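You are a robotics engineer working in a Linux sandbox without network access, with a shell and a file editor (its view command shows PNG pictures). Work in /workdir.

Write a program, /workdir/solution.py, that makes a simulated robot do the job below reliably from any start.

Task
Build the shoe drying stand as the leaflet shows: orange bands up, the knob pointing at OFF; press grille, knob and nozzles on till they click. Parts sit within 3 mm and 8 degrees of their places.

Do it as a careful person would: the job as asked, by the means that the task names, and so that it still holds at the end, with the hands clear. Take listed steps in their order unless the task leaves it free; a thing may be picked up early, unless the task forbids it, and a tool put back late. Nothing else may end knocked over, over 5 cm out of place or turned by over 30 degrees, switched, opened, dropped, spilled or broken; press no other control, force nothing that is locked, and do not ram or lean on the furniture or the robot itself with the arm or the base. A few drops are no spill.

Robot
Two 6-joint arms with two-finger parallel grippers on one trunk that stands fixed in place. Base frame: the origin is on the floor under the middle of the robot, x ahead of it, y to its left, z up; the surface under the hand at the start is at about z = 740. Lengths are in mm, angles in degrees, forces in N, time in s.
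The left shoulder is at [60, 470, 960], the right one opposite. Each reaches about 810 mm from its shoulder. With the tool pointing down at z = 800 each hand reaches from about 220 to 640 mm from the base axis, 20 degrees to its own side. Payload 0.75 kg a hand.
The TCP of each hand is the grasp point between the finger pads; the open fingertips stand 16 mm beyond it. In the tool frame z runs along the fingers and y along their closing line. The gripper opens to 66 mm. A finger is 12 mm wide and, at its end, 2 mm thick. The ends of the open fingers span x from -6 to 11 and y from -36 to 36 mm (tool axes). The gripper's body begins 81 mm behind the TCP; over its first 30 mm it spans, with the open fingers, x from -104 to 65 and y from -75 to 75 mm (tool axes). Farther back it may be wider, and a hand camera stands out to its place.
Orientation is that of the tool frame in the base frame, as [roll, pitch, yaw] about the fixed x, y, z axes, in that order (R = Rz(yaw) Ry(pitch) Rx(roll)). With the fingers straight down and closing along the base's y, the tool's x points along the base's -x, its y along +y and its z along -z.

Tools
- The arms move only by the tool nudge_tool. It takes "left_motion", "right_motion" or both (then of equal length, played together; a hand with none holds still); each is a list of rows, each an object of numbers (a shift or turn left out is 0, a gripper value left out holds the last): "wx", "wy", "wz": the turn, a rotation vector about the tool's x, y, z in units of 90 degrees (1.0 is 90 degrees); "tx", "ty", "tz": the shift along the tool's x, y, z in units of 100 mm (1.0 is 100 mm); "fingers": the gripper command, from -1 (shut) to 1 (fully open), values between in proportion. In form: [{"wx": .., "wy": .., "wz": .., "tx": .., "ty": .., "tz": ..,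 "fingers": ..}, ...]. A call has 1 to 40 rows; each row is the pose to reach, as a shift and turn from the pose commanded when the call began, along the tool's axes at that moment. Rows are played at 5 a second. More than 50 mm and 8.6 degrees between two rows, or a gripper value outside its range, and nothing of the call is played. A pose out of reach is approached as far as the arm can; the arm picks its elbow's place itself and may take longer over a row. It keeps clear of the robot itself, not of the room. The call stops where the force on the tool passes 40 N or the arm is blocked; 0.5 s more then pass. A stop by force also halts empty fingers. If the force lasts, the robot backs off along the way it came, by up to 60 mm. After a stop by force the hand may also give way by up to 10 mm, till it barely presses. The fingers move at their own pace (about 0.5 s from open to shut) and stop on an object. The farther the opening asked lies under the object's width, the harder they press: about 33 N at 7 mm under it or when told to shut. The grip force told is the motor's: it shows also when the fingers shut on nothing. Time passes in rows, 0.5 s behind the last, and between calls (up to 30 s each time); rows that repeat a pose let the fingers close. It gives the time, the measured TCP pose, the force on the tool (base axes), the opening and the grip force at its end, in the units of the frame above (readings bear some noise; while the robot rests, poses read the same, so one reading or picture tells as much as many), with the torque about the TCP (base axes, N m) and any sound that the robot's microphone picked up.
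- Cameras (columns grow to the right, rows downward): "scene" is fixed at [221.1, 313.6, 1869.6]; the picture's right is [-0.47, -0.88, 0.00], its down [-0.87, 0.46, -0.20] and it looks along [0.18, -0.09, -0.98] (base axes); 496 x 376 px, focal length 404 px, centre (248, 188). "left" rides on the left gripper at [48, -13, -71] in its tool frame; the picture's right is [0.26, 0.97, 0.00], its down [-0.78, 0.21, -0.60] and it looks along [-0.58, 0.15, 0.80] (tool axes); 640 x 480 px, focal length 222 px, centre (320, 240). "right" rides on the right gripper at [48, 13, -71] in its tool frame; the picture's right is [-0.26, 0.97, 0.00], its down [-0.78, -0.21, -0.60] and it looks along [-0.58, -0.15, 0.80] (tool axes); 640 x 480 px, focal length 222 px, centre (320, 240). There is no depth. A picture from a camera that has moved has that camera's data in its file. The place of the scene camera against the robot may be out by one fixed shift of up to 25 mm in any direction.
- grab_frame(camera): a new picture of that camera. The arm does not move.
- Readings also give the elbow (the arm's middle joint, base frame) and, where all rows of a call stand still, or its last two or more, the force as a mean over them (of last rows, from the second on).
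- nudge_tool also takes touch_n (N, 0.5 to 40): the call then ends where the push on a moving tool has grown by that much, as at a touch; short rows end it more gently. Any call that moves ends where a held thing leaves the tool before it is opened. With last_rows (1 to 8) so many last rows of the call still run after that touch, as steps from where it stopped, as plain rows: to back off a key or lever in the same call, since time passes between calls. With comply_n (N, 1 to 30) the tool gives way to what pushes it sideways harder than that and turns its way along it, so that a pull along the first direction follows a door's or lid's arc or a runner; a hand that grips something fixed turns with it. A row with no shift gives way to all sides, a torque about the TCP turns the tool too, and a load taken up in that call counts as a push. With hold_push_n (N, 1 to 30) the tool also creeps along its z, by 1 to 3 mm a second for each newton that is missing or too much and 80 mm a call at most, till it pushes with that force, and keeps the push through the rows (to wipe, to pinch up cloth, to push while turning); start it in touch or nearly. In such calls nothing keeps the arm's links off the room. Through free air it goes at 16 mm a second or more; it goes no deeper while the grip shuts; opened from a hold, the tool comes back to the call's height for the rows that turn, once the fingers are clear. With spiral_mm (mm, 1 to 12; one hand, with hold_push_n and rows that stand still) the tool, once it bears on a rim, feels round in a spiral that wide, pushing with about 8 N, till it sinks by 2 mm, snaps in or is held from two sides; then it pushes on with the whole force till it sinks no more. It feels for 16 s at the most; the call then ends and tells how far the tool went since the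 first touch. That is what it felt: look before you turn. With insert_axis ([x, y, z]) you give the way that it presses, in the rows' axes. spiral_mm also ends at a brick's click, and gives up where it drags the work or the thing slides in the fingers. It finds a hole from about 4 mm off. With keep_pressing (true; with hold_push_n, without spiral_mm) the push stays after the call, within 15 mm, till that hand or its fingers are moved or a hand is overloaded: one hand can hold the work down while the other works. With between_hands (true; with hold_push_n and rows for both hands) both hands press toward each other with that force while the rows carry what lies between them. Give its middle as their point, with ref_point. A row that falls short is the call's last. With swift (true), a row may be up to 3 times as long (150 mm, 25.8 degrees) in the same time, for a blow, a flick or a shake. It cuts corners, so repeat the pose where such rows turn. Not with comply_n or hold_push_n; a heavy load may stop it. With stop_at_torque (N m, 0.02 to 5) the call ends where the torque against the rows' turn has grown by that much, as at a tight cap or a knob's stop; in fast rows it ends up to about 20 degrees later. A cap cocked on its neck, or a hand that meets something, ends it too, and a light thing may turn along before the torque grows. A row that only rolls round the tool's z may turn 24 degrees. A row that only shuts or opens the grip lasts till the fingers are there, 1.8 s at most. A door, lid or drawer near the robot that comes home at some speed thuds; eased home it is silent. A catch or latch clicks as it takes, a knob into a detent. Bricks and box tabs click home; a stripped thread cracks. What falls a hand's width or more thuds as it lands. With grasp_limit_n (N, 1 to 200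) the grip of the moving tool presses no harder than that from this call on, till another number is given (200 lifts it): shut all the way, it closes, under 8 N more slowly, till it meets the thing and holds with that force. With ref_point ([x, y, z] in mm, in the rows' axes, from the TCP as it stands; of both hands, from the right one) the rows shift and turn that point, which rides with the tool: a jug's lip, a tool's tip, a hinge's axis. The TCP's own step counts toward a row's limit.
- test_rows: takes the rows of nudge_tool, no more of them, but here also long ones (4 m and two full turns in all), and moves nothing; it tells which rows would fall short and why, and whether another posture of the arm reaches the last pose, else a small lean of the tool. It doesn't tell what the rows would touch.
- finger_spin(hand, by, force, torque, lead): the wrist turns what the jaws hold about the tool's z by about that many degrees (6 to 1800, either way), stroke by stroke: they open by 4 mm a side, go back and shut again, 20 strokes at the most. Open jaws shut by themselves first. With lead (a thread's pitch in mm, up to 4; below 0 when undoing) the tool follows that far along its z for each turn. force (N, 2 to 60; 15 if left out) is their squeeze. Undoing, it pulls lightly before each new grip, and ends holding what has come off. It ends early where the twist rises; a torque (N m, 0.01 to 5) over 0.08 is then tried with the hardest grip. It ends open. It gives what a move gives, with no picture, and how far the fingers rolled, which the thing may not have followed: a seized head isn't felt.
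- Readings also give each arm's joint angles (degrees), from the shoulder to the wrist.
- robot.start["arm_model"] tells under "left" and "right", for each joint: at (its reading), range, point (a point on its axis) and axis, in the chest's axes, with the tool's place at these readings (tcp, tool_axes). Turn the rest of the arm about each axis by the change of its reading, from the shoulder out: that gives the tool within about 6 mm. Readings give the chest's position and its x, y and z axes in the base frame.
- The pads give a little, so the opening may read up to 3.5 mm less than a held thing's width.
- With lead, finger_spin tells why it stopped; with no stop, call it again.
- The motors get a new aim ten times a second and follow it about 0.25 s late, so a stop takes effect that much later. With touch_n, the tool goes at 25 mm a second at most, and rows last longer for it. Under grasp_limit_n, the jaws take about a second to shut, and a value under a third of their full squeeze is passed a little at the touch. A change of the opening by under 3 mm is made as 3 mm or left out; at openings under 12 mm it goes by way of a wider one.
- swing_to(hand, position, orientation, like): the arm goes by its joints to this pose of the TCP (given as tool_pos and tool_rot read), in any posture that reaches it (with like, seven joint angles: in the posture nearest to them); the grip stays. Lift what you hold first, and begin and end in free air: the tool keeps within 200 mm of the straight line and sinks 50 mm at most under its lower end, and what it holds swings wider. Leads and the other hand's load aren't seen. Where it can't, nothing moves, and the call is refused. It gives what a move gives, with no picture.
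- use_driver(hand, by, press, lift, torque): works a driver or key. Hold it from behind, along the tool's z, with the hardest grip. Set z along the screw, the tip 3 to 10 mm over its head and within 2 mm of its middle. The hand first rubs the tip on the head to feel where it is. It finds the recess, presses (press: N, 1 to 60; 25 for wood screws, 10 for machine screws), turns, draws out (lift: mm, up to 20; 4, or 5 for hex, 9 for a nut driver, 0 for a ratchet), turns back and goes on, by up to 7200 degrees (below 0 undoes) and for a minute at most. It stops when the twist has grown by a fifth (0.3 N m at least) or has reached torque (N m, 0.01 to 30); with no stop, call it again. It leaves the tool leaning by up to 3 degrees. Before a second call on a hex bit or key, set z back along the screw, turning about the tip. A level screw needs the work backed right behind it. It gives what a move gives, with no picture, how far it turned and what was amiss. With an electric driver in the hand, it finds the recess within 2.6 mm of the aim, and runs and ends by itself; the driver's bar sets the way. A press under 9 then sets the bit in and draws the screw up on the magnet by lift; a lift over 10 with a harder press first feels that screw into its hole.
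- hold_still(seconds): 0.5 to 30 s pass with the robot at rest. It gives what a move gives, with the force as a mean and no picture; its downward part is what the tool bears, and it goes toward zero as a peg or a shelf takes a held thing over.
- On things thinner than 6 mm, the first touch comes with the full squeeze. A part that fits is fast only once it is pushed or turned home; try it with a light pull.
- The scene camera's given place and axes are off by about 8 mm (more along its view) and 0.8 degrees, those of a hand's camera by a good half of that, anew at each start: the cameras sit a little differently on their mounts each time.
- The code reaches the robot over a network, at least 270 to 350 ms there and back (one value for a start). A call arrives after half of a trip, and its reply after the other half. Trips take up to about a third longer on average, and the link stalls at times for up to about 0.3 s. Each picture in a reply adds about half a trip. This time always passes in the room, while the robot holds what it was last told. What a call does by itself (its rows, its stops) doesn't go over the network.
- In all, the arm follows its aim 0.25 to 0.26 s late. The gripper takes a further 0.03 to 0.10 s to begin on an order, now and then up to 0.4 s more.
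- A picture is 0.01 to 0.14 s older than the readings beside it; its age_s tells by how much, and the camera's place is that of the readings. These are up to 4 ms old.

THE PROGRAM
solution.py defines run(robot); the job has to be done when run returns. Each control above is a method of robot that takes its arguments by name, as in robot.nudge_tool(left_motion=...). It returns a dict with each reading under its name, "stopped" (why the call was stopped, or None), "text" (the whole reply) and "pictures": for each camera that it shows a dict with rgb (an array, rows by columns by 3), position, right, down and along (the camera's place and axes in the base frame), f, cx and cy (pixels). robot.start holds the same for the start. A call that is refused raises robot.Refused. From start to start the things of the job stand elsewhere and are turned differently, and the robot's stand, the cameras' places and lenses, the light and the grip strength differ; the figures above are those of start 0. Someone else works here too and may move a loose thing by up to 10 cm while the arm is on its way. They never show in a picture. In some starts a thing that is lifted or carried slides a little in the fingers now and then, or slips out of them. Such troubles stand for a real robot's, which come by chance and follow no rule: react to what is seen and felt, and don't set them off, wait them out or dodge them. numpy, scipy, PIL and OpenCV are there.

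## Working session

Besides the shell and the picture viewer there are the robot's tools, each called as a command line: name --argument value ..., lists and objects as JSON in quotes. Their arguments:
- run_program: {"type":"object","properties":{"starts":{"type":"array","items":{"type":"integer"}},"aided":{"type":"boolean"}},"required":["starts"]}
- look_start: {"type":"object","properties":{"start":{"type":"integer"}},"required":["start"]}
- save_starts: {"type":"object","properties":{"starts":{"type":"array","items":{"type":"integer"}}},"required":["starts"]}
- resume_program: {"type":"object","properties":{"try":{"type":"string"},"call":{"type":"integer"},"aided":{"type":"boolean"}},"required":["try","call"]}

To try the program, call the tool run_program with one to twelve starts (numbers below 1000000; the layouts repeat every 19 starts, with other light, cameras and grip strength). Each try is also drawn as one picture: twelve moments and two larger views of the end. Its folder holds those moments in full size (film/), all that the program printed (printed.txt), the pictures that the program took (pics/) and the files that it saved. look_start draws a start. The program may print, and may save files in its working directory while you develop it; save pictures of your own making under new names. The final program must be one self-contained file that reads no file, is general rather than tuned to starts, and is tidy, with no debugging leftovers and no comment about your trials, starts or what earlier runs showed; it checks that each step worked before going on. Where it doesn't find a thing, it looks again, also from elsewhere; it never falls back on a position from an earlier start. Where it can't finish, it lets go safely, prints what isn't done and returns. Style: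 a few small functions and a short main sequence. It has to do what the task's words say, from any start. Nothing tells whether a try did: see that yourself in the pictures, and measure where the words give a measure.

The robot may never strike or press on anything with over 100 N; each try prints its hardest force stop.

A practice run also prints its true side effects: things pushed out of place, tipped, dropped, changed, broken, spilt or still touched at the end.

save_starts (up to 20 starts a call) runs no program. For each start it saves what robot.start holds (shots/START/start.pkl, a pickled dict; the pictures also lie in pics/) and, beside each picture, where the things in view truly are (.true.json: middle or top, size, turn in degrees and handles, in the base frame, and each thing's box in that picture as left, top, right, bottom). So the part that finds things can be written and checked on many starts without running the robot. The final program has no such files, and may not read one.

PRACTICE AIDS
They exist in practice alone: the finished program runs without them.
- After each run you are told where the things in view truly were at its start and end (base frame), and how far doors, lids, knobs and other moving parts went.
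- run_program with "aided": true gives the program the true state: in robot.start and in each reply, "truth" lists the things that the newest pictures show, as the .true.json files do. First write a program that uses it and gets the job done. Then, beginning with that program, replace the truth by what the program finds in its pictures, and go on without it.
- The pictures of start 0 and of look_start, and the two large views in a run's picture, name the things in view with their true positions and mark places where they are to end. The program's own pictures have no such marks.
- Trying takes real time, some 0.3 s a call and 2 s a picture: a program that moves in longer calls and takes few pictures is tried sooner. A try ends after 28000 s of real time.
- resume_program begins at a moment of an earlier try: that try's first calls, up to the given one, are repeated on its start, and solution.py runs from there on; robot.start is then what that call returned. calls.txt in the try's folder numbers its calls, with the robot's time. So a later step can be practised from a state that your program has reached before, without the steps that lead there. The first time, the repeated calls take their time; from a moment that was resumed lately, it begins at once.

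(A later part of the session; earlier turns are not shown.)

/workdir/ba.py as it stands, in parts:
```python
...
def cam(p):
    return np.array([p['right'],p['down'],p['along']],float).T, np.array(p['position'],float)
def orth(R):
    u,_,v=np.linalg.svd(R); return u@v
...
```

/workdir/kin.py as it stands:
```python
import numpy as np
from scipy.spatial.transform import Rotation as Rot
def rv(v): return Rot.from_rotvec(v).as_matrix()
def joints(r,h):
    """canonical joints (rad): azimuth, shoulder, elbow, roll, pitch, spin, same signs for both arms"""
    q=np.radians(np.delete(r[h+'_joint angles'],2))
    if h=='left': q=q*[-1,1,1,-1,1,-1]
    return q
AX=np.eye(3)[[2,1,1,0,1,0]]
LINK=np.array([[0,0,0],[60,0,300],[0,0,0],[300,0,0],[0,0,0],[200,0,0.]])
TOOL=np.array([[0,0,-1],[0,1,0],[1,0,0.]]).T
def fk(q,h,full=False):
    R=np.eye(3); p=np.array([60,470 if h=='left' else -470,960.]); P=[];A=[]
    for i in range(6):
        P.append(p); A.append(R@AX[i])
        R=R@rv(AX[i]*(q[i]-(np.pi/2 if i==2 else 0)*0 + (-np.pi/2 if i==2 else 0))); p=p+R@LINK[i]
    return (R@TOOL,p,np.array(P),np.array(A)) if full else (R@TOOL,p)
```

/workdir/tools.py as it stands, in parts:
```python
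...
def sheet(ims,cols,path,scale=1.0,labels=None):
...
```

View /workdir/v/a.png

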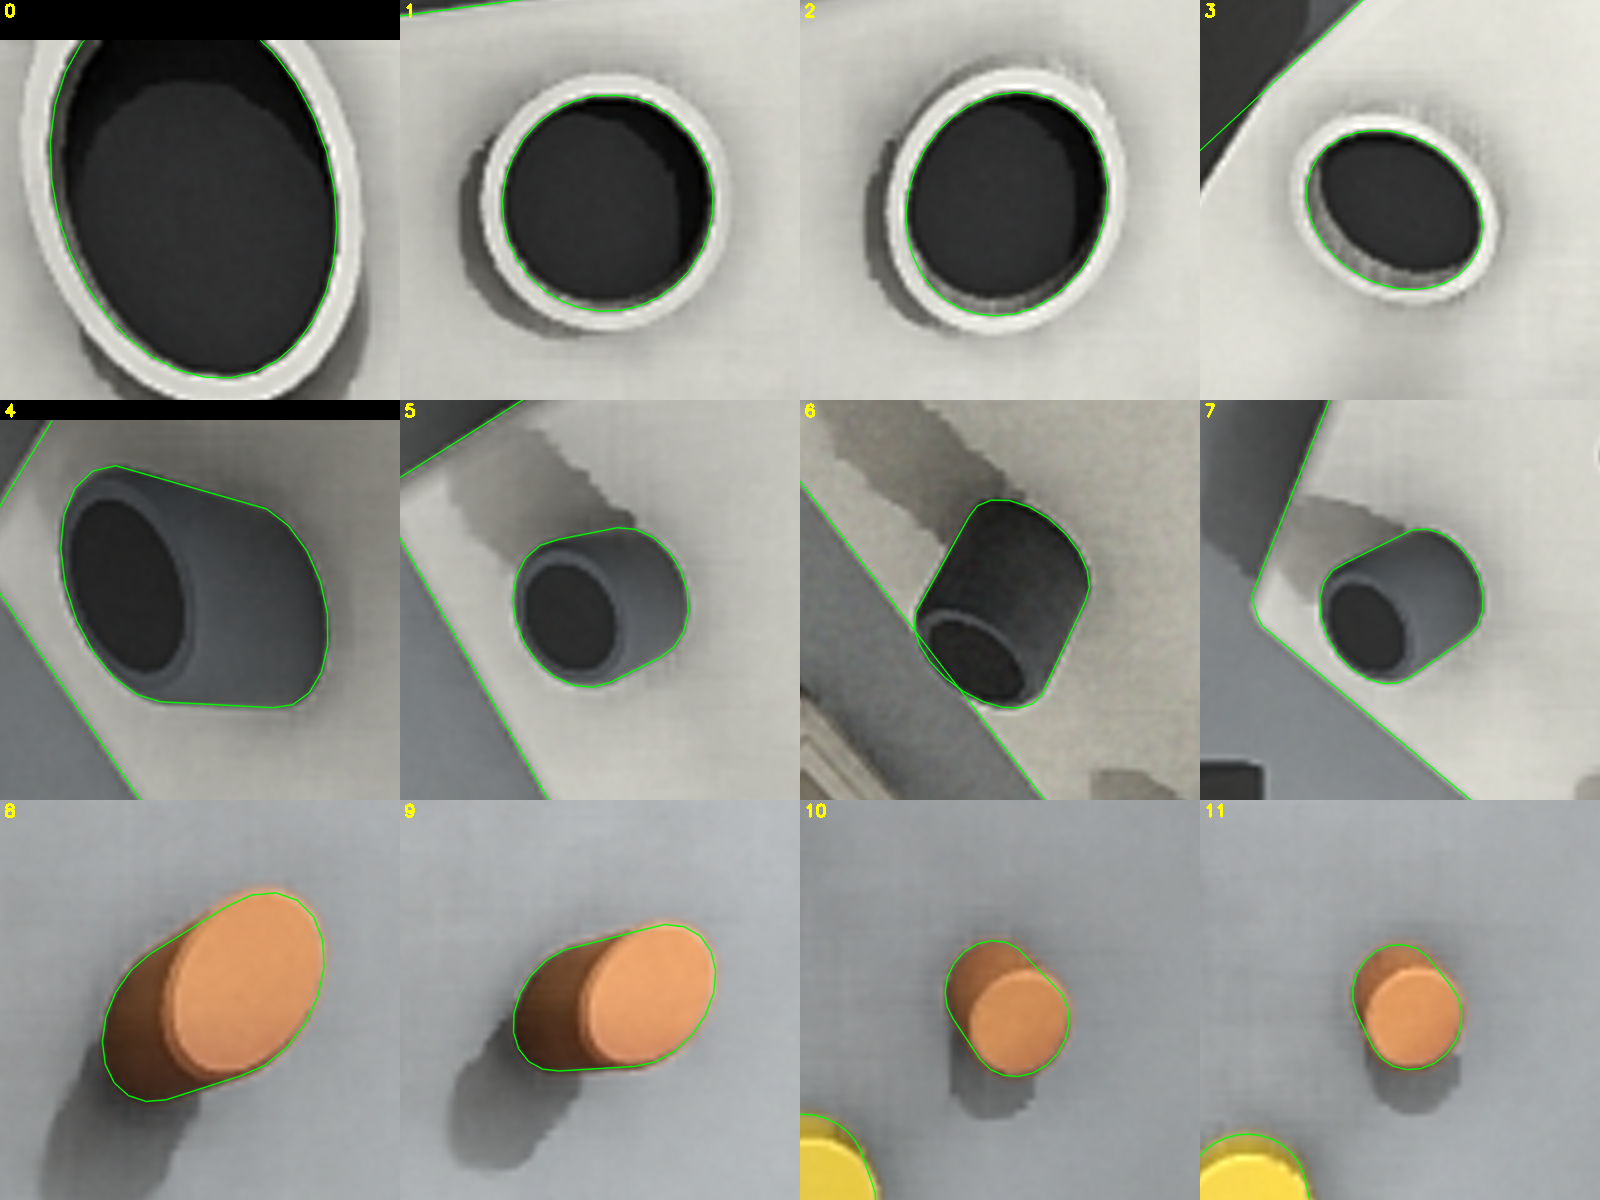

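```bash
cd /workdir; export OMP_NUM_THREADS=1; cat > km.py <<'EOF'
from ba2 import *
from kin import *
np.set_printoptions(linewidth=200,suppress=True,precision=2)
def grav(q,h):
    R,p,P,A=fk(q,h,True)
    coms=[(1,0.8,(P[1]+P[2])/2+(P[2]-P[1])*.2),(2,.8,P[2]+(P[4]-P[2])*.5),(4,.9,P[4]+(p-P[4])*.45),(5,.1,p+R@[-80,0,-105])]
    t=np.zeros(6)
    for j0,m,c in coms:
        for j in range(j0+1): t[j]+=A[j]@np.cross(c-P[j],[0,0,-9.8*m])/1000
    return t
for run in ('004_start0','004_start15'):
    d=pickle.load(open(f'runs/{run}/log.pkl','rb')); B=pickle.load(open(f'runs/{run}/ba.pkl','rb')); L=d['log']
    for h in('left','right'):
        I=[i for i,l in enumerate(L) if l['hand']==h and B['frac'][i]>.7 and B['n'][i]>150]
        Q={i:joints(L[i]['r'],h) for i in I}; Gt={i:grav(Q[i],h) for i in I}
        def model(x,i):
            q=Q[i]; R0,p0=fk(q,h); Rc,c=cam(L[i]['pic']); Rc=orth(Rc)
            dq=np.radians(x[:6]+x[12:18]*Gt[i])
            R1,p1=fk(q+dq,h); return R1@rv(np.radians(x[9:12]))@R0.T@Rc,p1+R1@R0.T@(c-p0)+R1@x[6:9]
        def err(x):
            o=[]
            for i in I:
                R,c=model(x,i); o.append(np.r_[np.degrees(Rot.from_matrix(B['poses'][i][0]@R.T).as_rotvec()),B['poses'][i][1]-c])
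            return np.array(o)
        for nm,pri in (('off',np.r_[[5]*6,[5]*3,[.6]*3,[1e-4]*6]),('off+grav',np.r_[[5]*6,[5]*3,[.6]*3,[3]*6])):
            s=least_squares(lambda x:np.r_[(err(x)/[.2,.2,.2,1,1,1]).ravel(),x/pri],np.zeros(18),loss='soft_l1')
            E=err(s.x); print(run,h,len(I),nm,s.x,'\n    rms',E.std(0),'mean',E.mean(0))
        # residual in joint space
        JJ=[]
        for i,e in zip(I,E):
            R,p,P,A=fk(Q[i],h,True); c=B['poses'][i][1]
            J=np.r_[A.T,np.cross(A,c-P).T*np.pi/180]; JJ.append(np.linalg.solve(J,e))
        print('    joint residual rms',np.array(JJ).std(0))
        if run=='004_start0' and h=='left':
            for k,i in enumerate(I[:22]): print(i,JJ[k],np.sign(Q[i]-joints(L[i-1]['r'],h)).astype(int),Gt[i])
EOF
python3 km.py
```

```text
004_start0 left 45 off [ 2.44  0.38 -1.05 -5.06  2.21  1.5   2.59  2.17  6.47  0.13  0.07  0.02 -0.   -0.   -0.    0.    0.    0.  ] 
    rms [0.15 0.16 0.04 1.45 1.01 1.55] mean [-0.02  0.06 -0.03  0.91  0.2  -0.16]
004_start0 left 45 off+grav [ 2.41  1.26 -0.38 -5.05  1.82  1.5   2.44  1.98  4.18  0.07 -0.09  0.03 -0.   -0.1  -0.11  1.62 -0.23 -0.52] 
    rms [0.16 0.18 0.05 1.41 1.12 0.83] mean [-0.01  0.03 -0.03  0.73  0.24 -0.12]
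    joint residual rms [0.27 0.33 0.39 0.26 0.28 0.36]
0 [-0.46  0.73 -0.78  0.05  0.37 -0.44] [-1  1 -1 -1 -1  1] [ 0.    7.43  3.72  0.07 -0.24 -0.02]
1 [-0.12  0.35 -0.33  0.04 -0.   -0.11] [-1 -1  1  0 -1  1] [ 0.    5.75  3.67  0.07 -0.07 -0.01]
2 [-0.05 -0.01  0.02  0.14  0.07 -0.05] [-1  1 -1  0  1 -1] [ 0.    8.09  3.92  0.07 -0.1  -0.01]
3 [ 0.16  0.14 -0.46 -0.21  0.57  0.2 ] [-1  1 -1 -1 -1 -1] [ 0.    8.76  4.13 -0.08  0.07 -0.01]
4 [ 0.14  0.27 -0.45 -0.03  0.15  0.12] [ 1 -1 -1  0  1 -1] [ 0.    8.63  4.13 -0.03  0.03 -0.  ]
5 [ 0.12  0.14 -0.14  0.16 -0.05  0.11] [ 1 -1  1  1  1  1] [ 0.    8.11  3.88  0.07 -0.21 -0.01]
6 [ 0.14 -0.06 -0.06 -0.11  0.15  0.18] [-1  1  1 -1 -1 -1] [ 0.    8.61  4.24 -0.04  0.16 -0.01]
7 [ 0.09  0.25 -0.65 -0.92  0.73  0.68] [ 1  1 -1  1 -1  1] [ 0.    9.92  4.5  -0.04  0.49 -0.03]
8 [ 0.01  0.54 -0.41 -0.12 -0.12  0.05] [ 1 -1  1 -1  1  1] [0.   6.45 4.02 0.06 0.02 0.  ]
9 [ 0.27 -0.3   0.43 -0.2  -0.18  0.35] [-1 -1  1 -1 -1 -1] [0.   5.56 4.15 0.07 0.21 0.01]
10 [-0.23  0.39 -0.49  0.09  0.25 -0.29] [ 1  1 -1  0  1  1] [ 0.    7.77  3.77  0.07 -0.21 -0.02]
11 [-0.68  0.3   0.11  0.27 -0.5  -0.87] [ 1 -1  1  1 -1 -1] [0.   2.22 4.19 0.05 0.31 0.02]
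12 [ 0.06 -0.29  0.33 -0.03  0.03  0.1 ] [-1  1 -1 -1  1 -1] [ 0.    8.79  4.29 -0.05  0.19 -0.01]
13 [ 0.15 -0.28  0.28  0.12 -0.17  0.12] [ 1 -1  1  1  1  1] [ 0.    7.1   4.1  -0.06  0.05 -0.01]
14 [ 0.65 -0.56  0.61 -0.67 -0.39  1.06] [ 1 -1  1 -1 -1  1] [ 0.    3.29  4.21 -0.01  0.36 -0.  ]
15 [ 0.53 -0.05  0.4  -0.46 -0.71  0.66] [ 1 -1  1  1  1  1] [0.   1.28 4.43 0.01 0.39 0.  ]
16 [ 0.09  0.15 -0.49 -0.17  0.43  0.16] [-1  1 -1  1  1 -1] [ 0.    7.89  4.29 -0.08  0.23 -0.02]
17 [-0.15  0.23 -0.3   0.22 -0.05 -0.23] [ 1 -1  1 -1  1  1] [ 0.    4.2   3.52  0.07 -0.24 -0.02]
18 [-0.01  0.22 -0.47 -0.11  0.46  0.04] [-1  1 -1  0 -1 -1] [ 0.    9.11  4.22 -0.08  0.14 -0.01]
19 [ 0.02 -0.15  0.1  -0.    0.09  0.05] [-1 -1  1 -1 -1 -1] [ 0.    8.52  4.23 -0.07  0.16 -0.02]
20 [ 0.09 -0.28  0.36 -0.27  0.02  0.23] [ 1 -1  1  1 -1  1] [0.   6.56 4.26 0.05 0.3  0.02]
21 [-0.24 -0.1   0.05  0.28 -0.06 -0.27] [ 1  1  1 -1  1 -1] [ 0.    6.15  3.7  -0.02 -0.15  0.01]
004_start0 right 39 off [-0.23 -0.36  0.19  1.21 -0.26  2.17  3.64 -1.09  2.95 -0.16 -0.05  0.08 -0.    0.    0.    0.    0.    0.  ] 
    rms [0.06 0.09 0.05 0.63 0.45 0.53] mean [ 0.01  0.02  0.03 -0.   -0.13 -0.01]
004_start0 right 39 off+grav [-0.24 -0.42  0.29  1.23 -0.23  2.17  3.49 -1.12  3.01 -0.15 -0.1   0.08  0.    0.01 -0.02  1.17  0.03 -0.48] 
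    rms [0.06 0.08 0.05 0.62 0.45 0.52] mean [ 0.01  0.02  0.03 -0.01 -0.13 -0.01]
    joint residual rms [0.07 0.11 0.25 0.33 0.21 0.31]
004_start15 left 45 off [-0.42  0.07 -0.14  1.01  0.11 -5.83 -7.    5.65  5.15 -0.02  0.49 -0.09 -0.    0.    0.    0.    0.    0.  ] 
    rms [0.07 0.08 0.03 0.39 0.38 0.33] mean [ 0.01 -0.01  0.01 -0.12 -0.08  0.02]
004_start15 left 45 off+grav [-0.42  0.03 -0.15  1.01  0.13 -5.83 -7.03  5.65  5.3  -0.01  0.48 -0.09  0.    0.   -0.    0.22  0.04  0.42] 
    rms [0.07 0.09 0.03 0.39 0.38 0.32] mean [ 0.01 -0.01  0.01 -0.11 -0.08  0.01]
    joint residual rms [0.09 0.11 0.15 0.13 0.14 0.14]
004_start15 right 40 off [-0.15 -1.44  2.24  2.19 -3.78  3.27  1.28  3.   -0.89  0.15  0.14  0.    0.    0.    0.   -0.    0.    0.  ] 
    rms [0.15 0.12 0.16 0.77 1.36 1.33] mean [-0.02 -0.02 -0.07 -0.36 -0.02  0.15]
004_start15 right 40 off+grav [-0.14 -2.13  3.33  2.18 -3.88  3.29  1.28  2.89 -0.81  0.14  0.21  0.   -0.    0.07 -0.25 -1.05  0.19  1.75] 
    rms [0.15 0.13 0.16 0.79 1.43 1.06] mean [-0.02 -0.02 -0.07 -0.34 -0.02  0.1 ]
    joint residual rms [0.11 0.27 0.56 3.7  0.44 3.7 ]
```

```bash
cd /workdir; export OMP_NUM_THREADS=1; cat > km2.py <<'EOF'
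from ba2 import *
from kin import *
np.set_printoptions(linewidth=220,suppress=True,precision=2)
exec(open('km.py').read().split('for run in')[0])
def fk2(q,h,rot,tr):
    R=np.eye(3); p=np.array([60,470 if h=='left' else -470,960.])
    for i in range(6):
        p=p+R@tr[i]; R=R@rv(rot[i])@rv(AX[i]*(q[i]+(-np.pi/2 if i==2 else 0))); p=p+R@LINK[i]
    return R@TOOL,p
for run in ('004_start0','004_start15'):
    d=pickle.load(open(f'runs/{run}/log.pkl','rb')); B=pickle.load(open(f'runs/{run}/ba.pkl','rb')); L=d['log']
    for h in('left','right'):
        I=[i for i,l in enumerate(L) if l['hand']==h and B['frac'][i]>.7 and B['n'][i]>150]
        Q={i:joints(L[i]['r'],h) for i in I}; Gt={i:grav(Q[i],h) for i in I}; Sg={i:np.sign(Q[i]-joints(L[i-1]['r'],h)) for i in I}
        F0={i:fk(Q[i],h) for i in I}; C={i:cam(L[i]['pic']) for i in I}; C={i:(orth(a),b) for i,(a,b) in C.items()}
        def model(x,i):
            q=Q[i]; R0,p0=F0[i]; Rc,c=C[i]
            dq=np.radians(x[:6]+x[12:18]*Gt[i]+x[18:24]*Sg[i]+x[60:66]*np.sin(q)+x[66:72]*np.cos(q))
            R1,p1=fk2(q+dq,h,np.radians(x[24:42].reshape(6,3)),x[42:60].reshape(6,3)); return R1@rv(np.radians(x[9:12]))@R0.T@Rc,p1+R1@R0.T@(c-p0)+R1@x[6:9]
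        def err(x):
            o=[]
            for i in I:
                R,c=model(x,i); o.append(np.r_[np.degrees(Rot.from_matrix(B['poses'][i][0]@R.T).as_rotvec()),B['poses'][i][1]-c])
            return np.array(o)
        print(run,h)
        for nm,ex in (('backlash',np.r_[18:24]),('mount',np.r_[24,25,42:45]),('axes',np.r_[24:60]),('ecc',np.r_[60:72])):
            idx=np.r_[0:12,ex]; pri=np.r_[[5]*6,[5]*3,[.6]*3,[1]*6,[.5]*6,[.5]*18,[2]*18,[1]*12][idx]
            def X(y): x=np.zeros(72); x[idx]=y; return x
            s=least_squares(lambda y:np.r_[(err(X(y))/[.1,.1,.1,.5,.5,.5]).ravel(),y/pri],np.zeros(len(idx)),loss='soft_l1',max_nfev=8)
            E=err(X(s.x)); print('  ',nm,'rms',np.sqrt((E**2).mean(0)),s.x if nm!='axes' else s.x[12:])
EOF
time python3 km2.py
```

```text
004_start0 left
   backlash rms [0.21 0.25 0.35 2.25 2.2  1.79] [ 2.38  0.67 -0.07 -5.13  0.81  1.14  0.86  0.76 -0.02  0.19  0.07  0.3   0.16 -0.11  0.05 -0.07  0.05  0.34]
   mount rms [0.34 0.24 0.09 1.67 1.79 1.92] [ 1.85  0.64 -0.31 -4.29  1.    0.79  1.02  0.55 -0.12  0.04 -0.37  0.11 -0.88  0.55  0.4   0.48  0.15]
   axes rms [0.09 0.09 0.12 2.22 1.45 1.22] [-0.5   0.07  0.55 -0.8   0.31  0.54  0.21 -0.01  0.11 -1.18 -0.01  0.07 -1.18  0.33 -0.06  0.34  0.34 -0.39  0.28  0.19 -0.01  0.28  0.03 -0.01  0.08  0.03  0.07  0.3   0.03  0.07  0.3   0.03  0.07
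  0.05  0.03  0.23]
   ecc rms [0.32 0.24 0.1  1.96 1.64 1.46] [ 1.41  0.41 -0.3  -2.41  0.58  1.14  0.88  0.81  0.   -0.    0.12  0.25 -0.02 -0.35 -0.17 -0.    0.67  0.14  1.08  0.57 -0.22 -2.4  -0.16  0.04]
004_start0 right
   backlash rms [0.05 0.1  0.17 1.16 1.71 0.63] [-0.32 -0.26  0.55  1.2  -0.65  1.09  0.8   0.08  0.33 -0.13 -0.13  1.19  0.09  0.01  0.02  0.02  0.05  0.02]
   mount rms [0.13 0.16 0.17 1.71 1.93 0.81] [-0.25 -0.07  0.27  0.85 -0.31  1.23  0.26  0.13  0.1   0.08 -0.3   1.16  0.24  0.35 -0.17 -0.1  -0.1 ]
   axes rms [0.04 0.08 0.04 1.49 1.35 0.67] [ 0.08  0.17 -0.08  0.38 -0.13 -0.08 -0.1   0.14 -0.    0.25  0.14 -0.04  0.25 -0.19  0.02  0.74 -0.19  0.02 -0.15 -0.19 -0.1  -0.16 -0.01 -0.1  -0.08 -0.01 -0.15 -0.13 -0.01 -0.07 -0.13 -0.01 -0.07
  0.23 -0.01 -0.35]
   ecc rms [0.1  0.12 0.09 0.83 1.25 0.54] [-0.17 -0.17  0.37  0.62 -0.49  0.95  1.29  0.02  0.53 -0.12 -0.08  1.2   0.31 -0.16  0.35 -0.   -0.13  0.18 -0.66 -0.16  0.12  0.61 -0.23  0.06]
004_start15 left
   backlash rms [0.15 0.13 0.26 3.39 4.85 1.1 ] [-0.27  0.95 -0.42  1.1  -0.57 -2.9  -1.27  0.61  0.13  0.05  0.52 -3.1  -0.31 -0.04 -0.03  0.13  0.01 -0.22]
   mount rms [0.1  0.18 0.12 4.47 5.8  1.62] [ 0.31  0.51 -0.31  0.63 -0.52 -2.56 -0.62  0.28  0.11 -0.01  0.47 -2.65  0.37  0.22  0.19 -0.18 -0.13]
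   axes rms [0.37 0.31 0.13 4.71 5.43 1.48] [ 0.25  0.34 -0.01  0.52  0.28 -0.01 -0.19 -0.11  0.37 -0.11 -0.11  0.21 -0.11 -0.15  0.9  -1.18 -0.15  0.15  0.08 -0.07 -0.05  0.05 -0.13 -0.05  0.06 -0.13 -0.09  0.06 -0.13 -0.01  0.05 -0.13 -0.01
  0.03 -0.13  0.07]
   ecc rms [0.18 0.19 0.55 4.72 5.93 1.1 ] [ 0.19  0.55 -0.21  0.37 -0.3  -2.18 -0.45  0.22  0.06 -0.15  0.57 -2.26 -0.47 -0.13 -0.25  0.   -0.3  -0.27  0.07  0.51  0.13  0.37 -0.02 -0.71]
004_start15 right
   backlash rms [0.49 0.52 0.37 2.99 2.25 1.66] [ 0.09 -0.7   0.6   2.13 -1.76  2.02  0.45  0.61  0.1   0.23 -0.76  1.59  0.05 -0.08 -0.03  0.01 -0.13 -0.  ]
   mount rms [0.19 0.2  0.56 1.82 2.19 1.23] [ 0.14 -0.74  1.17  2.02 -2.81  1.98  0.68  1.1   0.2   0.12 -0.08  1.18  0.33 -0.07 -1.06 -0.49 -0.53]
   axes rms [0.2  0.17 0.55 1.23 1.99 1.23] [ 0.29  0.02  0.11  0.07 -0.4   0.11  0.42  0.37  0.01  0.58  0.37 -0.15  0.58 -0.95 -0.75  1.22 -0.95  0.04 -0.37 -0.2  -0.17 -0.38  0.12 -0.17 -0.22  0.12 -0.34 -0.35  0.12 -0.25 -0.35  0.12 -0.25
  0.05  0.11 -0.31]
   ecc rms [0.14 0.14 0.19 1.27 0.84 1.12] [ 0.07 -0.22  2.19  2.92 -4.13  3.24  0.89  2.9  -1.09  0.09  0.1  -0.01  0.21 -0.94 -0.28  0.07  0.25  0.12 -0.68 -0.81  0.77 -0.74  0.38  0.04]
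real	0m22.389s
user	0m22.072s
sys	0m0.199s
```

```bash
cd /workdir; export OMP_NUM_THREADS=1; python3 - <<'EOF'
s=open('km2.py').read()
a=s.index("        for nm,ex in")
s=s[:a]+'''        W=np.array([.1,.1,.1,.5,.5,.5]); PRI=np.r_[[5]*6,[5]*3,[.6]*3,[1]*6,[.5]*6,[.5]*18,[2]*18,[1]*12]
        x0=np.zeros(72); x0[:12]=least_squares(lambda y:np.r_[(err(np.r_[y,np.zeros(60)])/W).ravel(),y/PRI[:12]],np.zeros(12)).x
        E0=(err(x0)/W).ravel(); J=np.array([((err(x0+e*.01)/W).ravel()-E0)/.01 for e in np.eye(72)]).T
        for nm,ex in (('none',np.r_[0:0]),('backlash',np.r_[18:24]),('mount',np.r_[24,25,42:45]),('axes',np.r_[24:60]),('ecc',np.r_[60:72]),('all',np.r_[12:72])):
            idx=np.r_[0:12,ex]; w=np.ones(len(E0))
            for _ in range(10):
                A=J[:,idx]; dx=-np.linalg.solve(A.T@(A*w[:,None])+np.diag(PRI[idx]**-2.),A.T@(w*E0)+x0[idx]/PRI[idx]**2); r=E0+A@dx; w=1/np.sqrt(1+r*r)
            E=r.reshape(-1,6)*W; print('  ',nm,'rms',np.sqrt((E**2).mean(0)),(x0[idx]+dx)[12:] if nm not in('axes','all') else '')
'''
open('km2.py','w').write(s)
EOF
time python3 km2.py
```

```text
004_start0 left
   none rms [0.16 0.17 0.05 1.74 1.01 1.57] []
   backlash rms [0.16 0.19 0.05 1.71 0.99 1.35] [ 0.   -0.04  0.05 -0.04 -0.01  0.01]
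   mount rms [0.06 0.09 0.03 0.34 0.35 0.33] [-0.33 -0.01  5.45  4.1  -0.45]
   axes rms [0.06 0.08 0.02 0.32 0.34 0.32] 
   ecc rms [0.15 0.2  0.12 1.14 0.94 0.91] [-0.43 -0.49 -0.32 -0.05  0.37 -0.15  0.23  0.76  0.   -0.19 -0.27  0.02]
   all rms [0.06 0.08 0.02 0.31 0.33 0.32] 
004_start0 right
   none rms [0.06 0.09 0.05 0.63 0.46 0.54] []
   backlash rms [0.06 0.08 0.06 0.61 0.46 0.53] [ 0.02  0.   -0.01 -0.01  0.    0.03]
   mount rms [0.04 0.08 0.05 0.45 0.28 0.39] [-0.05  0.44 -1.67 -1.03 -0.07]
   axes rms [0.04 0.07 0.04 0.4  0.24 0.37] 
   ecc rms [0.07 0.08 0.06 0.56 0.34 0.51] [-0.08 -0.22  0.36 -0.07  0.19  0.11 -0.42 -0.41  0.19  0.05  0.14 -0.08]
   all rms [0.04 0.07 0.04 0.38 0.24 0.37] 
004_start15 left
   none rms [0.07 0.08 0.04 0.41 0.38 0.33] []
   backlash rms [0.07 0.09 0.04 0.41 0.38 0.32] [ 0.    0.   -0.   -0.   -0.01 -0.01]
   mount rms [0.05 0.08 0.03 0.33 0.3  0.27] [ 0.06  0.07 -1.04 -1.01 -0.5 ]
   axes rms [0.05 0.08 0.03 0.32 0.31 0.27] 
   ecc rms [0.07 0.09 0.04 0.39 0.37 0.32] [ 0.05 -0.04  0.18 -0.07 -0.07  0.02  0.   -0.33  0.01  0.04  0.07 -0.01]
   all rms [0.05 0.07 0.03 0.32 0.28 0.24] 
004_start15 right
   none rms [0.15 0.13 0.17 0.84 1.36 1.34] []
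   backlash rms [0.15 0.13 0.17 0.8  1.36 1.33] [ 0.02  0.01 -0.03  0.   -0.02  0.02]
   mount rms [0.11 0.11 0.14 0.38 0.52 0.83] [-0.05  0.15 -8.65 -2.74 -0.06]
   axes rms [0.11 0.1  0.13 0.38 0.47 0.79] 
   ecc rms [0.15 0.14 0.19 0.67 1.08 1.06] [ 0.23 -0.5   0.32  0.04  0.26  0.1  -0.48 -1.06  0.59  0.09  0.28  0.02]
   all rms [0.11 0.09 0.13 0.36 0.47 0.78] 
real	0m5.437s
user	0m5.208s
sys	0m0.174s
```

```bash
cd /workdir; export OMP_NUM_THREADS=1
cat >> kin.py <<'EOF'
def ik(R,p,h,flip=False):
    w=p-R[:,2]*200-np.array([60,470 if h=='left' else -470,960.])
    r=np.hypot(w[0],w[1]); D=np.linalg.norm(w); L1=np.hypot(60,300); L2=300
    if D>L1+L2: return None
    a=np.arccos((L1*L1+D*D-L2*L2)/(2*L1*D)); b=np.arccos((L2*L2+D*D-L1*L1)/(2*L2*D)); el=np.arctan2(w[2],r)
    q0=np.arctan2(w[1],w[0]); q1=np.pi/2-(el+a)-np.arctan2(60,300); q2=(b-el)+np.pi/2-q1
    M=(rv([0,0,q0])@rv([0,b-el,0])).T@R@TOOL.T
    e=Rot.from_matrix(M).as_euler('XYX')
    return np.r_[q0,q1,q2,e]
EOF
cat > fr.py <<'EOF'
from ba2 import *
from kin import *
np.set_printoptions(linewidth=220,suppress=True,precision=2)
exec(open('km.py').read().split('for run in')[0])
for run in ('004_start0','004_start15'):
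    d=pickle.load(open(f'runs/{run}/log.pkl','rb')); L=d['log']
    for h in('left','right'):
        I=[i for i,l in enumerate(L) if l['hand']==h][1:]
        Q=np.array([joints(L[i]['r'],h) for i in I]); S=np.degrees(Q-np.array([joints(L[i-1]['r'],h) for i in I]))
        E=np.degrees(np.array([ik(L[i]['cmd'][1],L[i]['cmd'][0],h) for i in I])-Q); G=np.array([grav(q,h) for q in Q])
        print(run,h)
        for j in range(6):
            m=(np.abs(S[:,j])>3)|(j==3)
            A=np.c_[np.ones(m.sum()),G[m,j],np.sign(S[m,j]),np.sign(S[m,j])*np.abs(G[m,j])]; x=np.linalg.lstsq(A,E[m,j],rcond=None)[0]
            print('  j',j,'const,grav,sign,sign*g',x,'res',(E[m,j]-A@x).std().round(2),'raw',E[m,j].std().round(2))
ims=[]
for run in ('004_start0','004_start15'):
    L=pickle.load(open(f'runs/{run}/log.pkl','rb'))['log']
    for h in('left','right'):
        m=np.percentile(np.array([l['pic']['rgb'] for l in L if l['hand']==h]),70,axis=0); ims.append((np.clip(m/255*1.6,0,1)**.6*255).astype(np.uint8)[120:])
sheet(ims,2,'v/a.png')
EOF
python3 fr.py
```

```text
004_start0 left
  j 0 const,grav,sign,sign*g [0.03 0.   0.06 0.  ] res 0.11 raw 0.13
  j 1 const,grav,sign,sign*g [ 0.25 -0.17  0.49  0.03] res 0.08 raw 0.51
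  j 2 const,grav,sign,sign*g [-1.    0.14  1.49 -0.28] res 0.14 raw 0.37
  j 3 const,grav,sign,sign*g [-0.06 -0.62 -0.14  1.35] res 0.06 raw 0.1
  j 4 const,grav,sign,sign*g [ 0.08 -0.15  0.09  0.21] res 0.16 raw 0.21
  j 5 const,grav,sign,sign*g [ 0.   -1.52  0.16  0.91] res 0.16 raw 0.23
004_start0 right
  j 0 const,grav,sign,sign*g [ 0.    0.   -0.01  0.  ] res 0.09 raw 0.09
  j 1 const,grav,sign,sign*g [-0.13 -0.13  0.26  0.06] res 0.1 raw 0.72
  j 2 const,grav,sign,sign*g [-0.47  0.03  0.98 -0.16] res 0.17 raw 0.35
  j 3 const,grav,sign,sign*g [   1.79  -85.39    5.31 -244.33] res 26.18 raw 27.34
  j 4 const,grav,sign,sign*g [-0.19  0.29  0.43 -0.5 ] res 0.89 raw 0.91
  j 5 const,grav,sign,sign*g [   0.43 -135.77    6.95 -498.88] res 25.19 raw 27.9
004_start15 left
  j 0 const,grav,sign,sign*g [0.04 0.   0.07 0.  ] res 0.1 raw 0.12
  j 1 const,grav,sign,sign*g [ 0.08 -0.15  0.5   0.03] res 0.08 raw 0.54
  j 2 const,grav,sign,sign*g [-1.09  0.17  1.52 -0.29] res 0.11 raw 0.36
  j 3 const,grav,sign,sign*g [ 0.01 -0.84 -0.2   2.02] res 0.08 raw 0.14
  j 4 const,grav,sign,sign*g [ 0.03 -0.48  0.12  0.04] res 0.12 raw 0.23
  j 5 const,grav,sign,sign*g [-0.01 -1.44  0.11  5.76] res 0.14 raw 0.22
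004_start15 right
  j 0 const,grav,sign,sign*g [-0.    0.    0.02  0.  ] res 0.1 raw 0.1
  j 1 const,grav,sign,sign*g [ 0.07 -0.15  0.53  0.03] res 0.09 raw 0.71
  j 2 const,grav,sign,sign*g [-1.45  0.25  0.32  0.  ] res 0.17 raw 0.37
  j 3 const,grav,sign,sign*g [ -4.01  77.74  -1.22 121.44] res 26.4 raw 27.03
  j 4 const,grav,sign,sign*g [-0.19  0.32  0.51 -0.55] res 0.87 raw 0.91
  j 5 const,grav,sign,sign*g [ 0.04 -2.18  0.17 -3.82] res 0.4 raw 0.42
```

View /workdir/v/a.png

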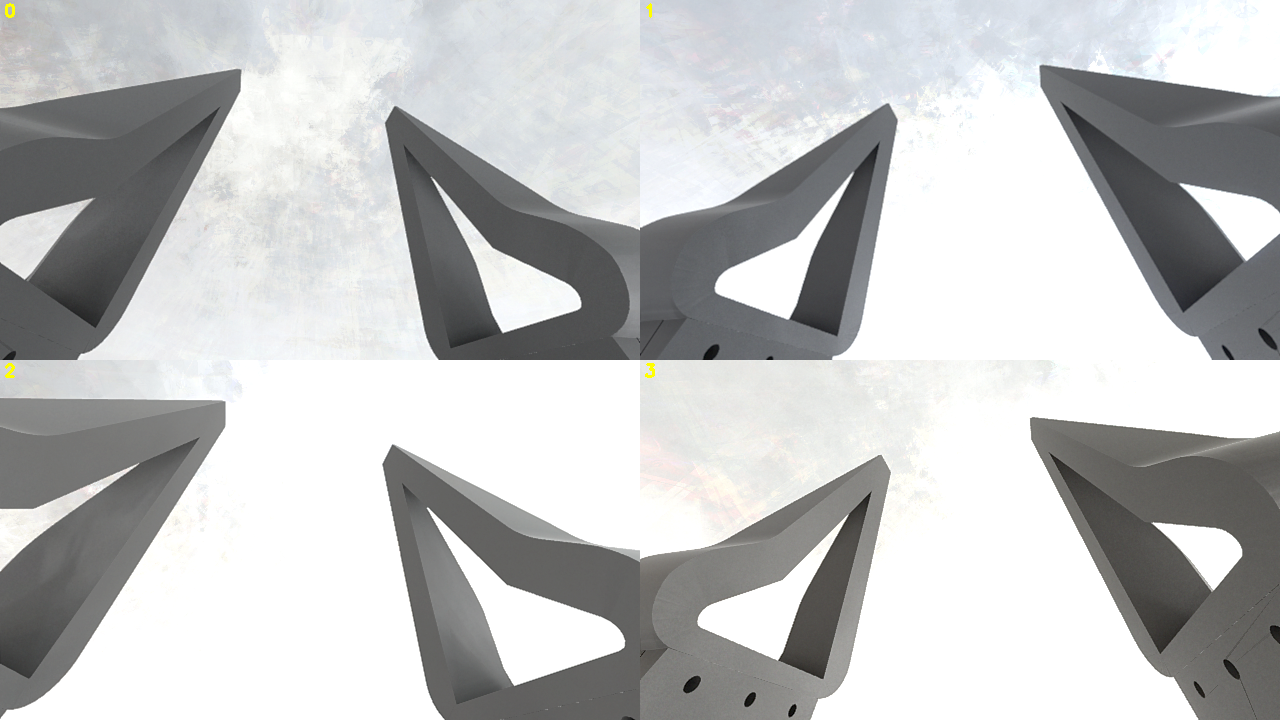

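```bash
cd /workdir; (cat kin.py; cat <<'EOF'
import pickle
def run(robot):
    log=[]
    h='left'
    for P,tilt in (([450,400,950],0),([560,60,950],35)):
        az=np.arctan2(P[1]-470,P[0]-60)
        R=rv([0,0,az])@rv([0,-np.radians(tilt),0])@np.diag([-1.,1,-1]); p=np.array(P,float)
        r=robot.swing_to(hand=h,position=P,orientation=list(Rot.from_matrix(R).as_euler('xyz',degrees=True)))
        q0=ik(R,p,h)
        log.append((q0,joints(r,h),r[h+'_tool_pos'],r[h+'_tool_rot'],r[h+'_wrist_force'],r['t']))
        seq=[0,0,0]+list(np.arange(1,11)*.25)+[2.5,2.5]+list(2.5-np.arange(1,15)*.25)+[-1,-1,1,1,1,-1,-1,-1]
        for s in seq:
            q=q0+np.radians(s)*np.array([1,-1,1,1,1,1]); R1,p1=fk(q,h)
            w=Rot.from_matrix(R.T@R1).as_rotvec()/(np.pi/2); t=R.T@(p1-p)/100
            r=robot.nudge_tool(left_motion=[dict(zip(('wx','wy','wz','tx','ty','tz'),map(float,np.r_[w,t])))]); R,p=R1,p1
            log.append((q,joints(r,h),r[h+'_tool_pos'],r[h+'_tool_rot'],r[h+'_wrist_force'],r['t']))
    pickle.dump(log,open('log.pkl','wb'))
EOF
) > solution.py
```

```text
(no output)
```

run_program --starts '[0,3]'

```text
start 0: the program ran to its end; ended at 84 s after 76 calls; force stops 0; side effects: none; picture: runs/005_start0/film.png
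truly, at the start (base frame, mm): drying stand base middle [464.0, 271.0, 778.0], turned -91.0 degrees; drip cup middle [362.0, 513.0, 747.0], turned -163.0 degrees; short air tube middle [328.0, 55.0, 782.0], turned -122.0 degrees; cedar insert middle [317.0, 586.0, 755.0], turned -146.0 degrees; drip cup middle [264.0, -45.0, 747.0], turned 151.0 degrees; short air tube middle [461.0, 715.0, 782.0], turned -129.0 degrees; cedar insert middle [577.0, 652.0, 755.0], turned -171.0 degrees; drip cup middle [266.0, 684.0, 747.0], turned -121.0 degrees; long air tube middle [427.0, -91.0, 805.0], turned 32.0 degrees; cedar insert middle [331.0, 346.0, 755.0], turned 2.0 degrees; drip cup middle [274.0, -132.0, 747.0], turned 106.0 degrees; long air tube middle [297.0, 418.0, 805.0], turned -107.0 degrees; cedar insert middle [608.0, -75.0, 755.0], turned 172.0 degrees; air filter middle [600.0, 80.0, 749.0], turned -178.0 degrees; air nozzle middle [342.0, 739.0, 761.0], turned 91.0 degrees; air nozzle middle [481.0, 612.0, 761.0], turned 152.0 degrees
truly, at the end (base frame, mm): drying stand base middle [464.0, 271.0, 778.0], turned -91.0 degrees; drip cup middle [362.0, 513.0, 747.0], turned -163.0 degrees; short air tube middle [328.0, 55.0, 782.0], turned -122.0 degrees; cedar insert middle [317.0, 586.0, 755.0], turned -146.0 degrees; drip cup middle [264.0, -45.0, 747.0], turned 151.0 degrees; short air tube middle [461.0, 715.0, 782.0], turned -129.0 degrees; cedar insert middle [577.0, 652.0, 755.0], turned -171.0 degrees; drip cup middle [266.0, 684.0, 747.0], turned -121.0 degrees; long air tube middle [427.0, -91.0, 805.0], turned 32.0 degrees; cedar insert middle [331.0, 346.0, 755.0], turned 2.0 degrees; drip cup middle [274.0, -132.0, 747.0], turned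 106.0 degrees; long air tube middle [297.0, 418.0, 805.0], turned -107.0 degrees; cedar insert middle [608.0, -75.0, 755.0], turned 172.0 degrees; air nozzle middle [342.0, 739.0, 761.0], turned 91.0 degrees; air nozzle middle [481.0, 612.0, 761.0], turned 152.0 degrees; air nozzle middle [609.0, 202.0, 761.0], turned 154.0 degrees

start 3: the program ran to its end; ended at 79 s after 76 calls; force stops 0; side effects: none; picture: runs/005_start3/film.png
truly, at the start (base frame, mm): drying stand base middle [563.0, 275.0, 778.0], turned -90.0 degrees; drip cup middle [327.0, 554.0, 747.0], turned 0.0 degrees; short air tube middle [704.0, 162.0, 782.0], turned 125.0 degrees; cedar insert middle [698.0, 477.0, 755.0], turned 73.0 degrees; drip cup middle [555.0, -112.0, 747.0], turned -119.0 degrees; short air tube middle [681.0, 286.0, 782.0], turned -42.0 degrees; cedar insert middle [400.0, 521.0, 755.0], turned -106.0 degrees; drip cup middle [479.0, 540.0, 747.0], turned -140.0 degrees; long air tube middle [497.0, -6.0, 805.0], turned -10.0 degrees; cedar insert middle [392.0, -198.0, 755.0], turned -120.0 degrees; drip cup middle [376.0, -23.0, 747.0], turned 178.0 degrees; long air tube middle [566.0, 543.0, 805.0], turned 11.0 degrees; cedar insert middle [350.0, 143.0, 755.0], turned -136.0 degrees; air filter middle [444.0, 107.0, 749.0], turned -73.0 degrees; air nozzle middle [368.0, 724.0, 761.0], turned 27.0 degrees; air nozzle middle [546.0, 731.0, 761.0], turned 98.0 degrees
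truly, at the end (base frame, mm): drying stand base middle [563.0, 275.0, 778.0], turned -90.0 degrees; drip cup middle [327.0, 554.0, 747.0], turned 0.0 degrees; short air tube middle [704.0, 162.0, 782.0], turned 125.0 degrees; cedar insert middle [698.0, 477.0, 755.0], turned 73.0 degrees; drip cup middle [555.0, -112.0, 747.0], turned -119.0 degrees; short air tube middle [681.0, 286.0, 782.0], turned -42.0 degrees; cedar insert middle [400.0, 521.0, 755.0], turned -106.0 degrees; drip cup middle [479.0, 540.0, 747.0], turned -140.0 degrees; long air tube middle [497.0, -6.0, 805.0], turned -10.0 degrees; cedar insert middle [392.0, -198.0, 755.0], turned -120.0 degrees; drip cup middle [376.0, -23.0, 747.0], turned 178.0 degrees; long air tube middle [566.0, 543.0, 805.0], turned 11.0 degrees; cedar insert middle [350.0, 143.0, 755.0], turned -136.0 degrees; air filter middle [444.0, 107.0, 749.0], turned -73.0 degrees; air nozzle middle [368.0, 724.0, 761.0], turned 27.0 degrees; air nozzle middle [546.0, 731.0, 761.0], turned 98.0 degrees
```

```bash
cd /workdir; python3 - <<'EOF'
import pickle,numpy as np,cv2
np.set_printoptions(linewidth=220,suppress=True,precision=2)
try:
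    import matplotlib; print('mpl',matplotlib.__version__)
except Exception as e: print(e)
for run in('005_start0','005_start3'):
    L=pickle.load(open(f'runs/{run}/log.pkl','rb'))
    n=len(L)//2
    for i in (list(range(n)) if run=='005_start0' else [n+k for k in (0,3,4,5,6,7,8,9,13,15,16,17,18,19,20,21,22,23,29,31,32,34,35,37)]):
        l=L[i]; b=L[0 if i<n else n]
        print(i,'%.2f'%np.degrees(l[0][0]-b[0][0]),np.degrees(l[1]-b[0])*[1,-1,1,1,1,1],l[4])
EOF
```

```text
No module named 'matplotlib'
0 0.00 [ 0.08 -0.31  0.06 -0.1   0.03  0.  ] [1.9, 1.0, 2.5]
1 0.00 [ 0.08 -0.31  0.06 -0.1   0.03  0.  ] [0.6, 0.6, 3.2]
2 0.00 [ 0.08 -0.31  0.16 -0.1  -0.07  0.  ] [1.2, -0.1, 3.0]
3 0.00 [ 0.08 -0.31  0.16 -0.1  -0.07  0.  ] [1.2, -0.7, 2.5]
4 0.25 [ 0.08 -0.31  0.16  0.3   0.23  0.2 ] [0.9, -0.2, 1.7]
5 0.50 [ 0.38 -0.31  0.56  0.3   0.23  0.3 ] [4.6, -0.6, 1.0]
6 0.75 [ 0.68 -0.31  1.06  0.6   0.43  0.5 ] [4.6, -1.7, -0.6]
7 1.00 [ 0.98 -0.31  1.36  0.8   0.63  0.8 ] [9.3, -1.1, -1.0]
8 1.25 [ 1.18 -0.21  1.36  0.9   1.03  1.5 ] [8.9, -1.6, -0.8]
9 1.50 [ 1.28 -0.01  1.56  1.5   1.13  1.6 ] [9.7, -1.9, -1.0]
10 1.75 [1.58 0.19 1.76 1.6  1.53 2.  ] [9.6, -2.2, -1.4]
11 2.00 [1.98 0.49 1.96 1.7  1.83 2.3 ] [7.1, -1.6, -1.5]
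12 2.25 [1.98 0.79 2.46 2.2  1.83 2.4 ] [8.0, -0.8, -1.2]
13 2.50 [2.38 0.89 2.46 2.2  2.23 2.6 ] [7.4, -1.5, -1.9]
14 2.50 [2.38 0.89 2.46 2.2  2.23 2.6 ] [8.6, -1.3, -1.3]
15 2.50 [2.38 0.89 2.56 2.2  2.23 2.6 ] [7.4, -1.6, -1.6]
16 2.25 [2.38 0.99 2.56 2.2  2.23 2.6 ] [4.2, 0.7, -1.3]
17 2.00 [1.98 0.99 2.56 2.2  2.23 2.2 ] [0.2, 1.3, -0.5]
18 1.75 [1.78 0.99 2.56 2.1  1.73 1.5 ] [-3.2, 0.7, -1.7]
19 1.50 [1.68 0.99 2.46 1.6  1.53 1.3 ] [-1.6, 0.7, -1.9]
20 1.25 [1.28 0.99 2.16 1.6  1.43 1.1 ] [-6.8, 1.7, -1.1]
21 1.00 [1.08 0.69 1.86 1.3  1.33 1.  ] [-7.7, 0.8, -0.4]
22 0.75 [0.98 0.39 1.56 1.   1.13 1.  ] [-6.4, 1.6, -0.5]
23 0.50 [ 0.78 -0.01  1.16  0.6   0.93  0.8 ] [-7.4, 1.0, -0.3]
24 0.25 [ 0.58 -0.11  1.06  0.3   0.53  0.6 ] [-7.2, 2.3, -0.1]
25 0.00 [ 0.28 -0.51  0.56  0.    0.43  0.5 ] [-6.5, 1.2, -0.1]
26 -0.25 [-0.22 -0.71  0.46  0.   -0.07 -0.1 ] [-6.4, 1.7, -0.6]
27 -0.50 [-0.32 -0.91  0.16 -0.3  -0.17 -0.2 ] [-5.9, 1.4, 0.3]
28 -0.75 [-0.52 -1.11 -0.04 -0.5  -0.47 -0.3 ] [-7.2, 1.3, -0.7]
29 -1.00 [-0.82 -1.41 -0.14 -0.8  -0.77 -1.  ] [-6.3, 1.9, 0.7]
30 -1.00 [-0.82 -1.41 -0.24 -0.8  -0.77 -1.  ] [-6.8, 1.4, -1.0]
31 -1.00 [-0.82 -1.41 -0.24 -0.8  -0.77 -1.  ] [-6.2, 1.8, 0.5]
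32 1.00 [ 0.98 -0.71  0.86  1.    0.63  1.  ] [8.9, -1.6, -0.4]
33 1.00 [ 0.98 -0.71  0.86  1.1   0.83  1.  ] [7.3, -1.0, -2.1]
34 1.00 [ 0.98 -0.71  0.86  1.1   0.93  1.  ] [8.0, -2.2, -0.6]
35 -1.00 [-1.02 -1.31  0.16 -0.8  -1.27 -1.  ] [-6.5, 1.6, 0.2]
36 -1.00 [-1.02 -1.41  0.06 -0.9  -1.27 -1.  ] [-7.5, 2.0, -0.8]
37 -1.00 [-1.02 -1.41  0.06 -0.9  -1.27 -1.  ] [-6.9, 1.1, -0.5]
38 0.00 [-0.25 -0.46  0.95 -0.1   0.39  0.1 ] [-9.1, 7.4, -0.7]
41 0.00 [-0.15 -0.56  0.65 -0.1   0.29  0.1 ] [-7.5, 5.7, 0.0]
42 0.25 [ 0.15 -0.56  0.65  0.1   0.09  0.5 ] [1.6, -1.6, 1.6]
43 0.50 [ 0.55 -0.56  0.85  0.1   0.59  0.9 ] [-0.4, 0.2, 0.7]
44 0.75 [ 0.65 -0.56  1.05  0.4   0.59  1.1 ] [6.8, -5.2, 0.9]
45 1.00 [ 0.85 -0.56  1.25  1.    0.69  0.9 ] [5.3, -4.2, -0.5]
46 1.25 [ 1.05 -0.56  1.45  1.3   1.09  1.2 ] [8.9, -6.8, -0.5]
47 1.50 [ 1.35 -0.56  1.75  1.3   1.19  1.7 ] [9.9, -8.5, -1.0]
51 2.50 [2.25 0.04 2.65 2.3  2.59 2.5 ] [6.1, -3.8, -2.9]
53 2.50 [2.35 0.14 2.65 2.3  2.69 2.6 ] [8.7, -6.4, -1.9]
54 2.25 [2.35 0.24 2.65 2.3  2.69 2.6 ] [3.9, -3.7, -2.1]
55 2.00 [2.25 0.24 2.35 1.8  2.59 2.5 ] [-2.9, 1.9, -2.6]
56 1.75 [1.85 0.24 1.85 2.   2.59 1.8 ] [-5.7, 3.7, -2.2]
57 1.50 [1.65 0.24 1.55 1.7  2.19 1.6 ] [-6.1, 6.2, -1.9]
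58 1.25 [1.35 0.24 1.55 1.6  1.79 1.2 ] [-3.4, 3.0, 0.0]
59 1.00 [1.25 0.24 1.45 1.1  1.49 1.3 ] [-8.1, 6.1, -1.6]
60 0.75 [0.85 0.24 1.45 0.7  0.79 0.9 ] [-6.3, 4.4, 0.1]
61 0.50 [ 0.55 -0.06  1.15  0.7   0.99  0.4 ] [-5.5, 3.9, -0.4]
67 -1.00 [-0.95 -1.86 -0.85 -0.8  -0.41 -1.  ] [-9.5, 7.8, -1.6]
69 -1.00 [-0.95 -1.86 -0.95 -0.8  -0.31 -1.1 ] [-6.8, 5.7, -0.9]
70 1.00 [ 1.05 -1.76  0.85  0.9   0.89  0.8 ] [13.1, -9.4, -0.8]
72 1.00 [ 1.15 -1.66  0.95  1.    0.89  0.9 ] [11.3, -8.9, -1.5]
73 -1.00 [-0.95 -1.76 -0.55 -1.   -0.51 -0.3 ] [-7.9, 6.5, 1.1]
75 -1.00 [-0.95 -1.86 -0.55 -1.2  -0.71 -0.3 ] [-4.2, 3.4, 0.8]
```

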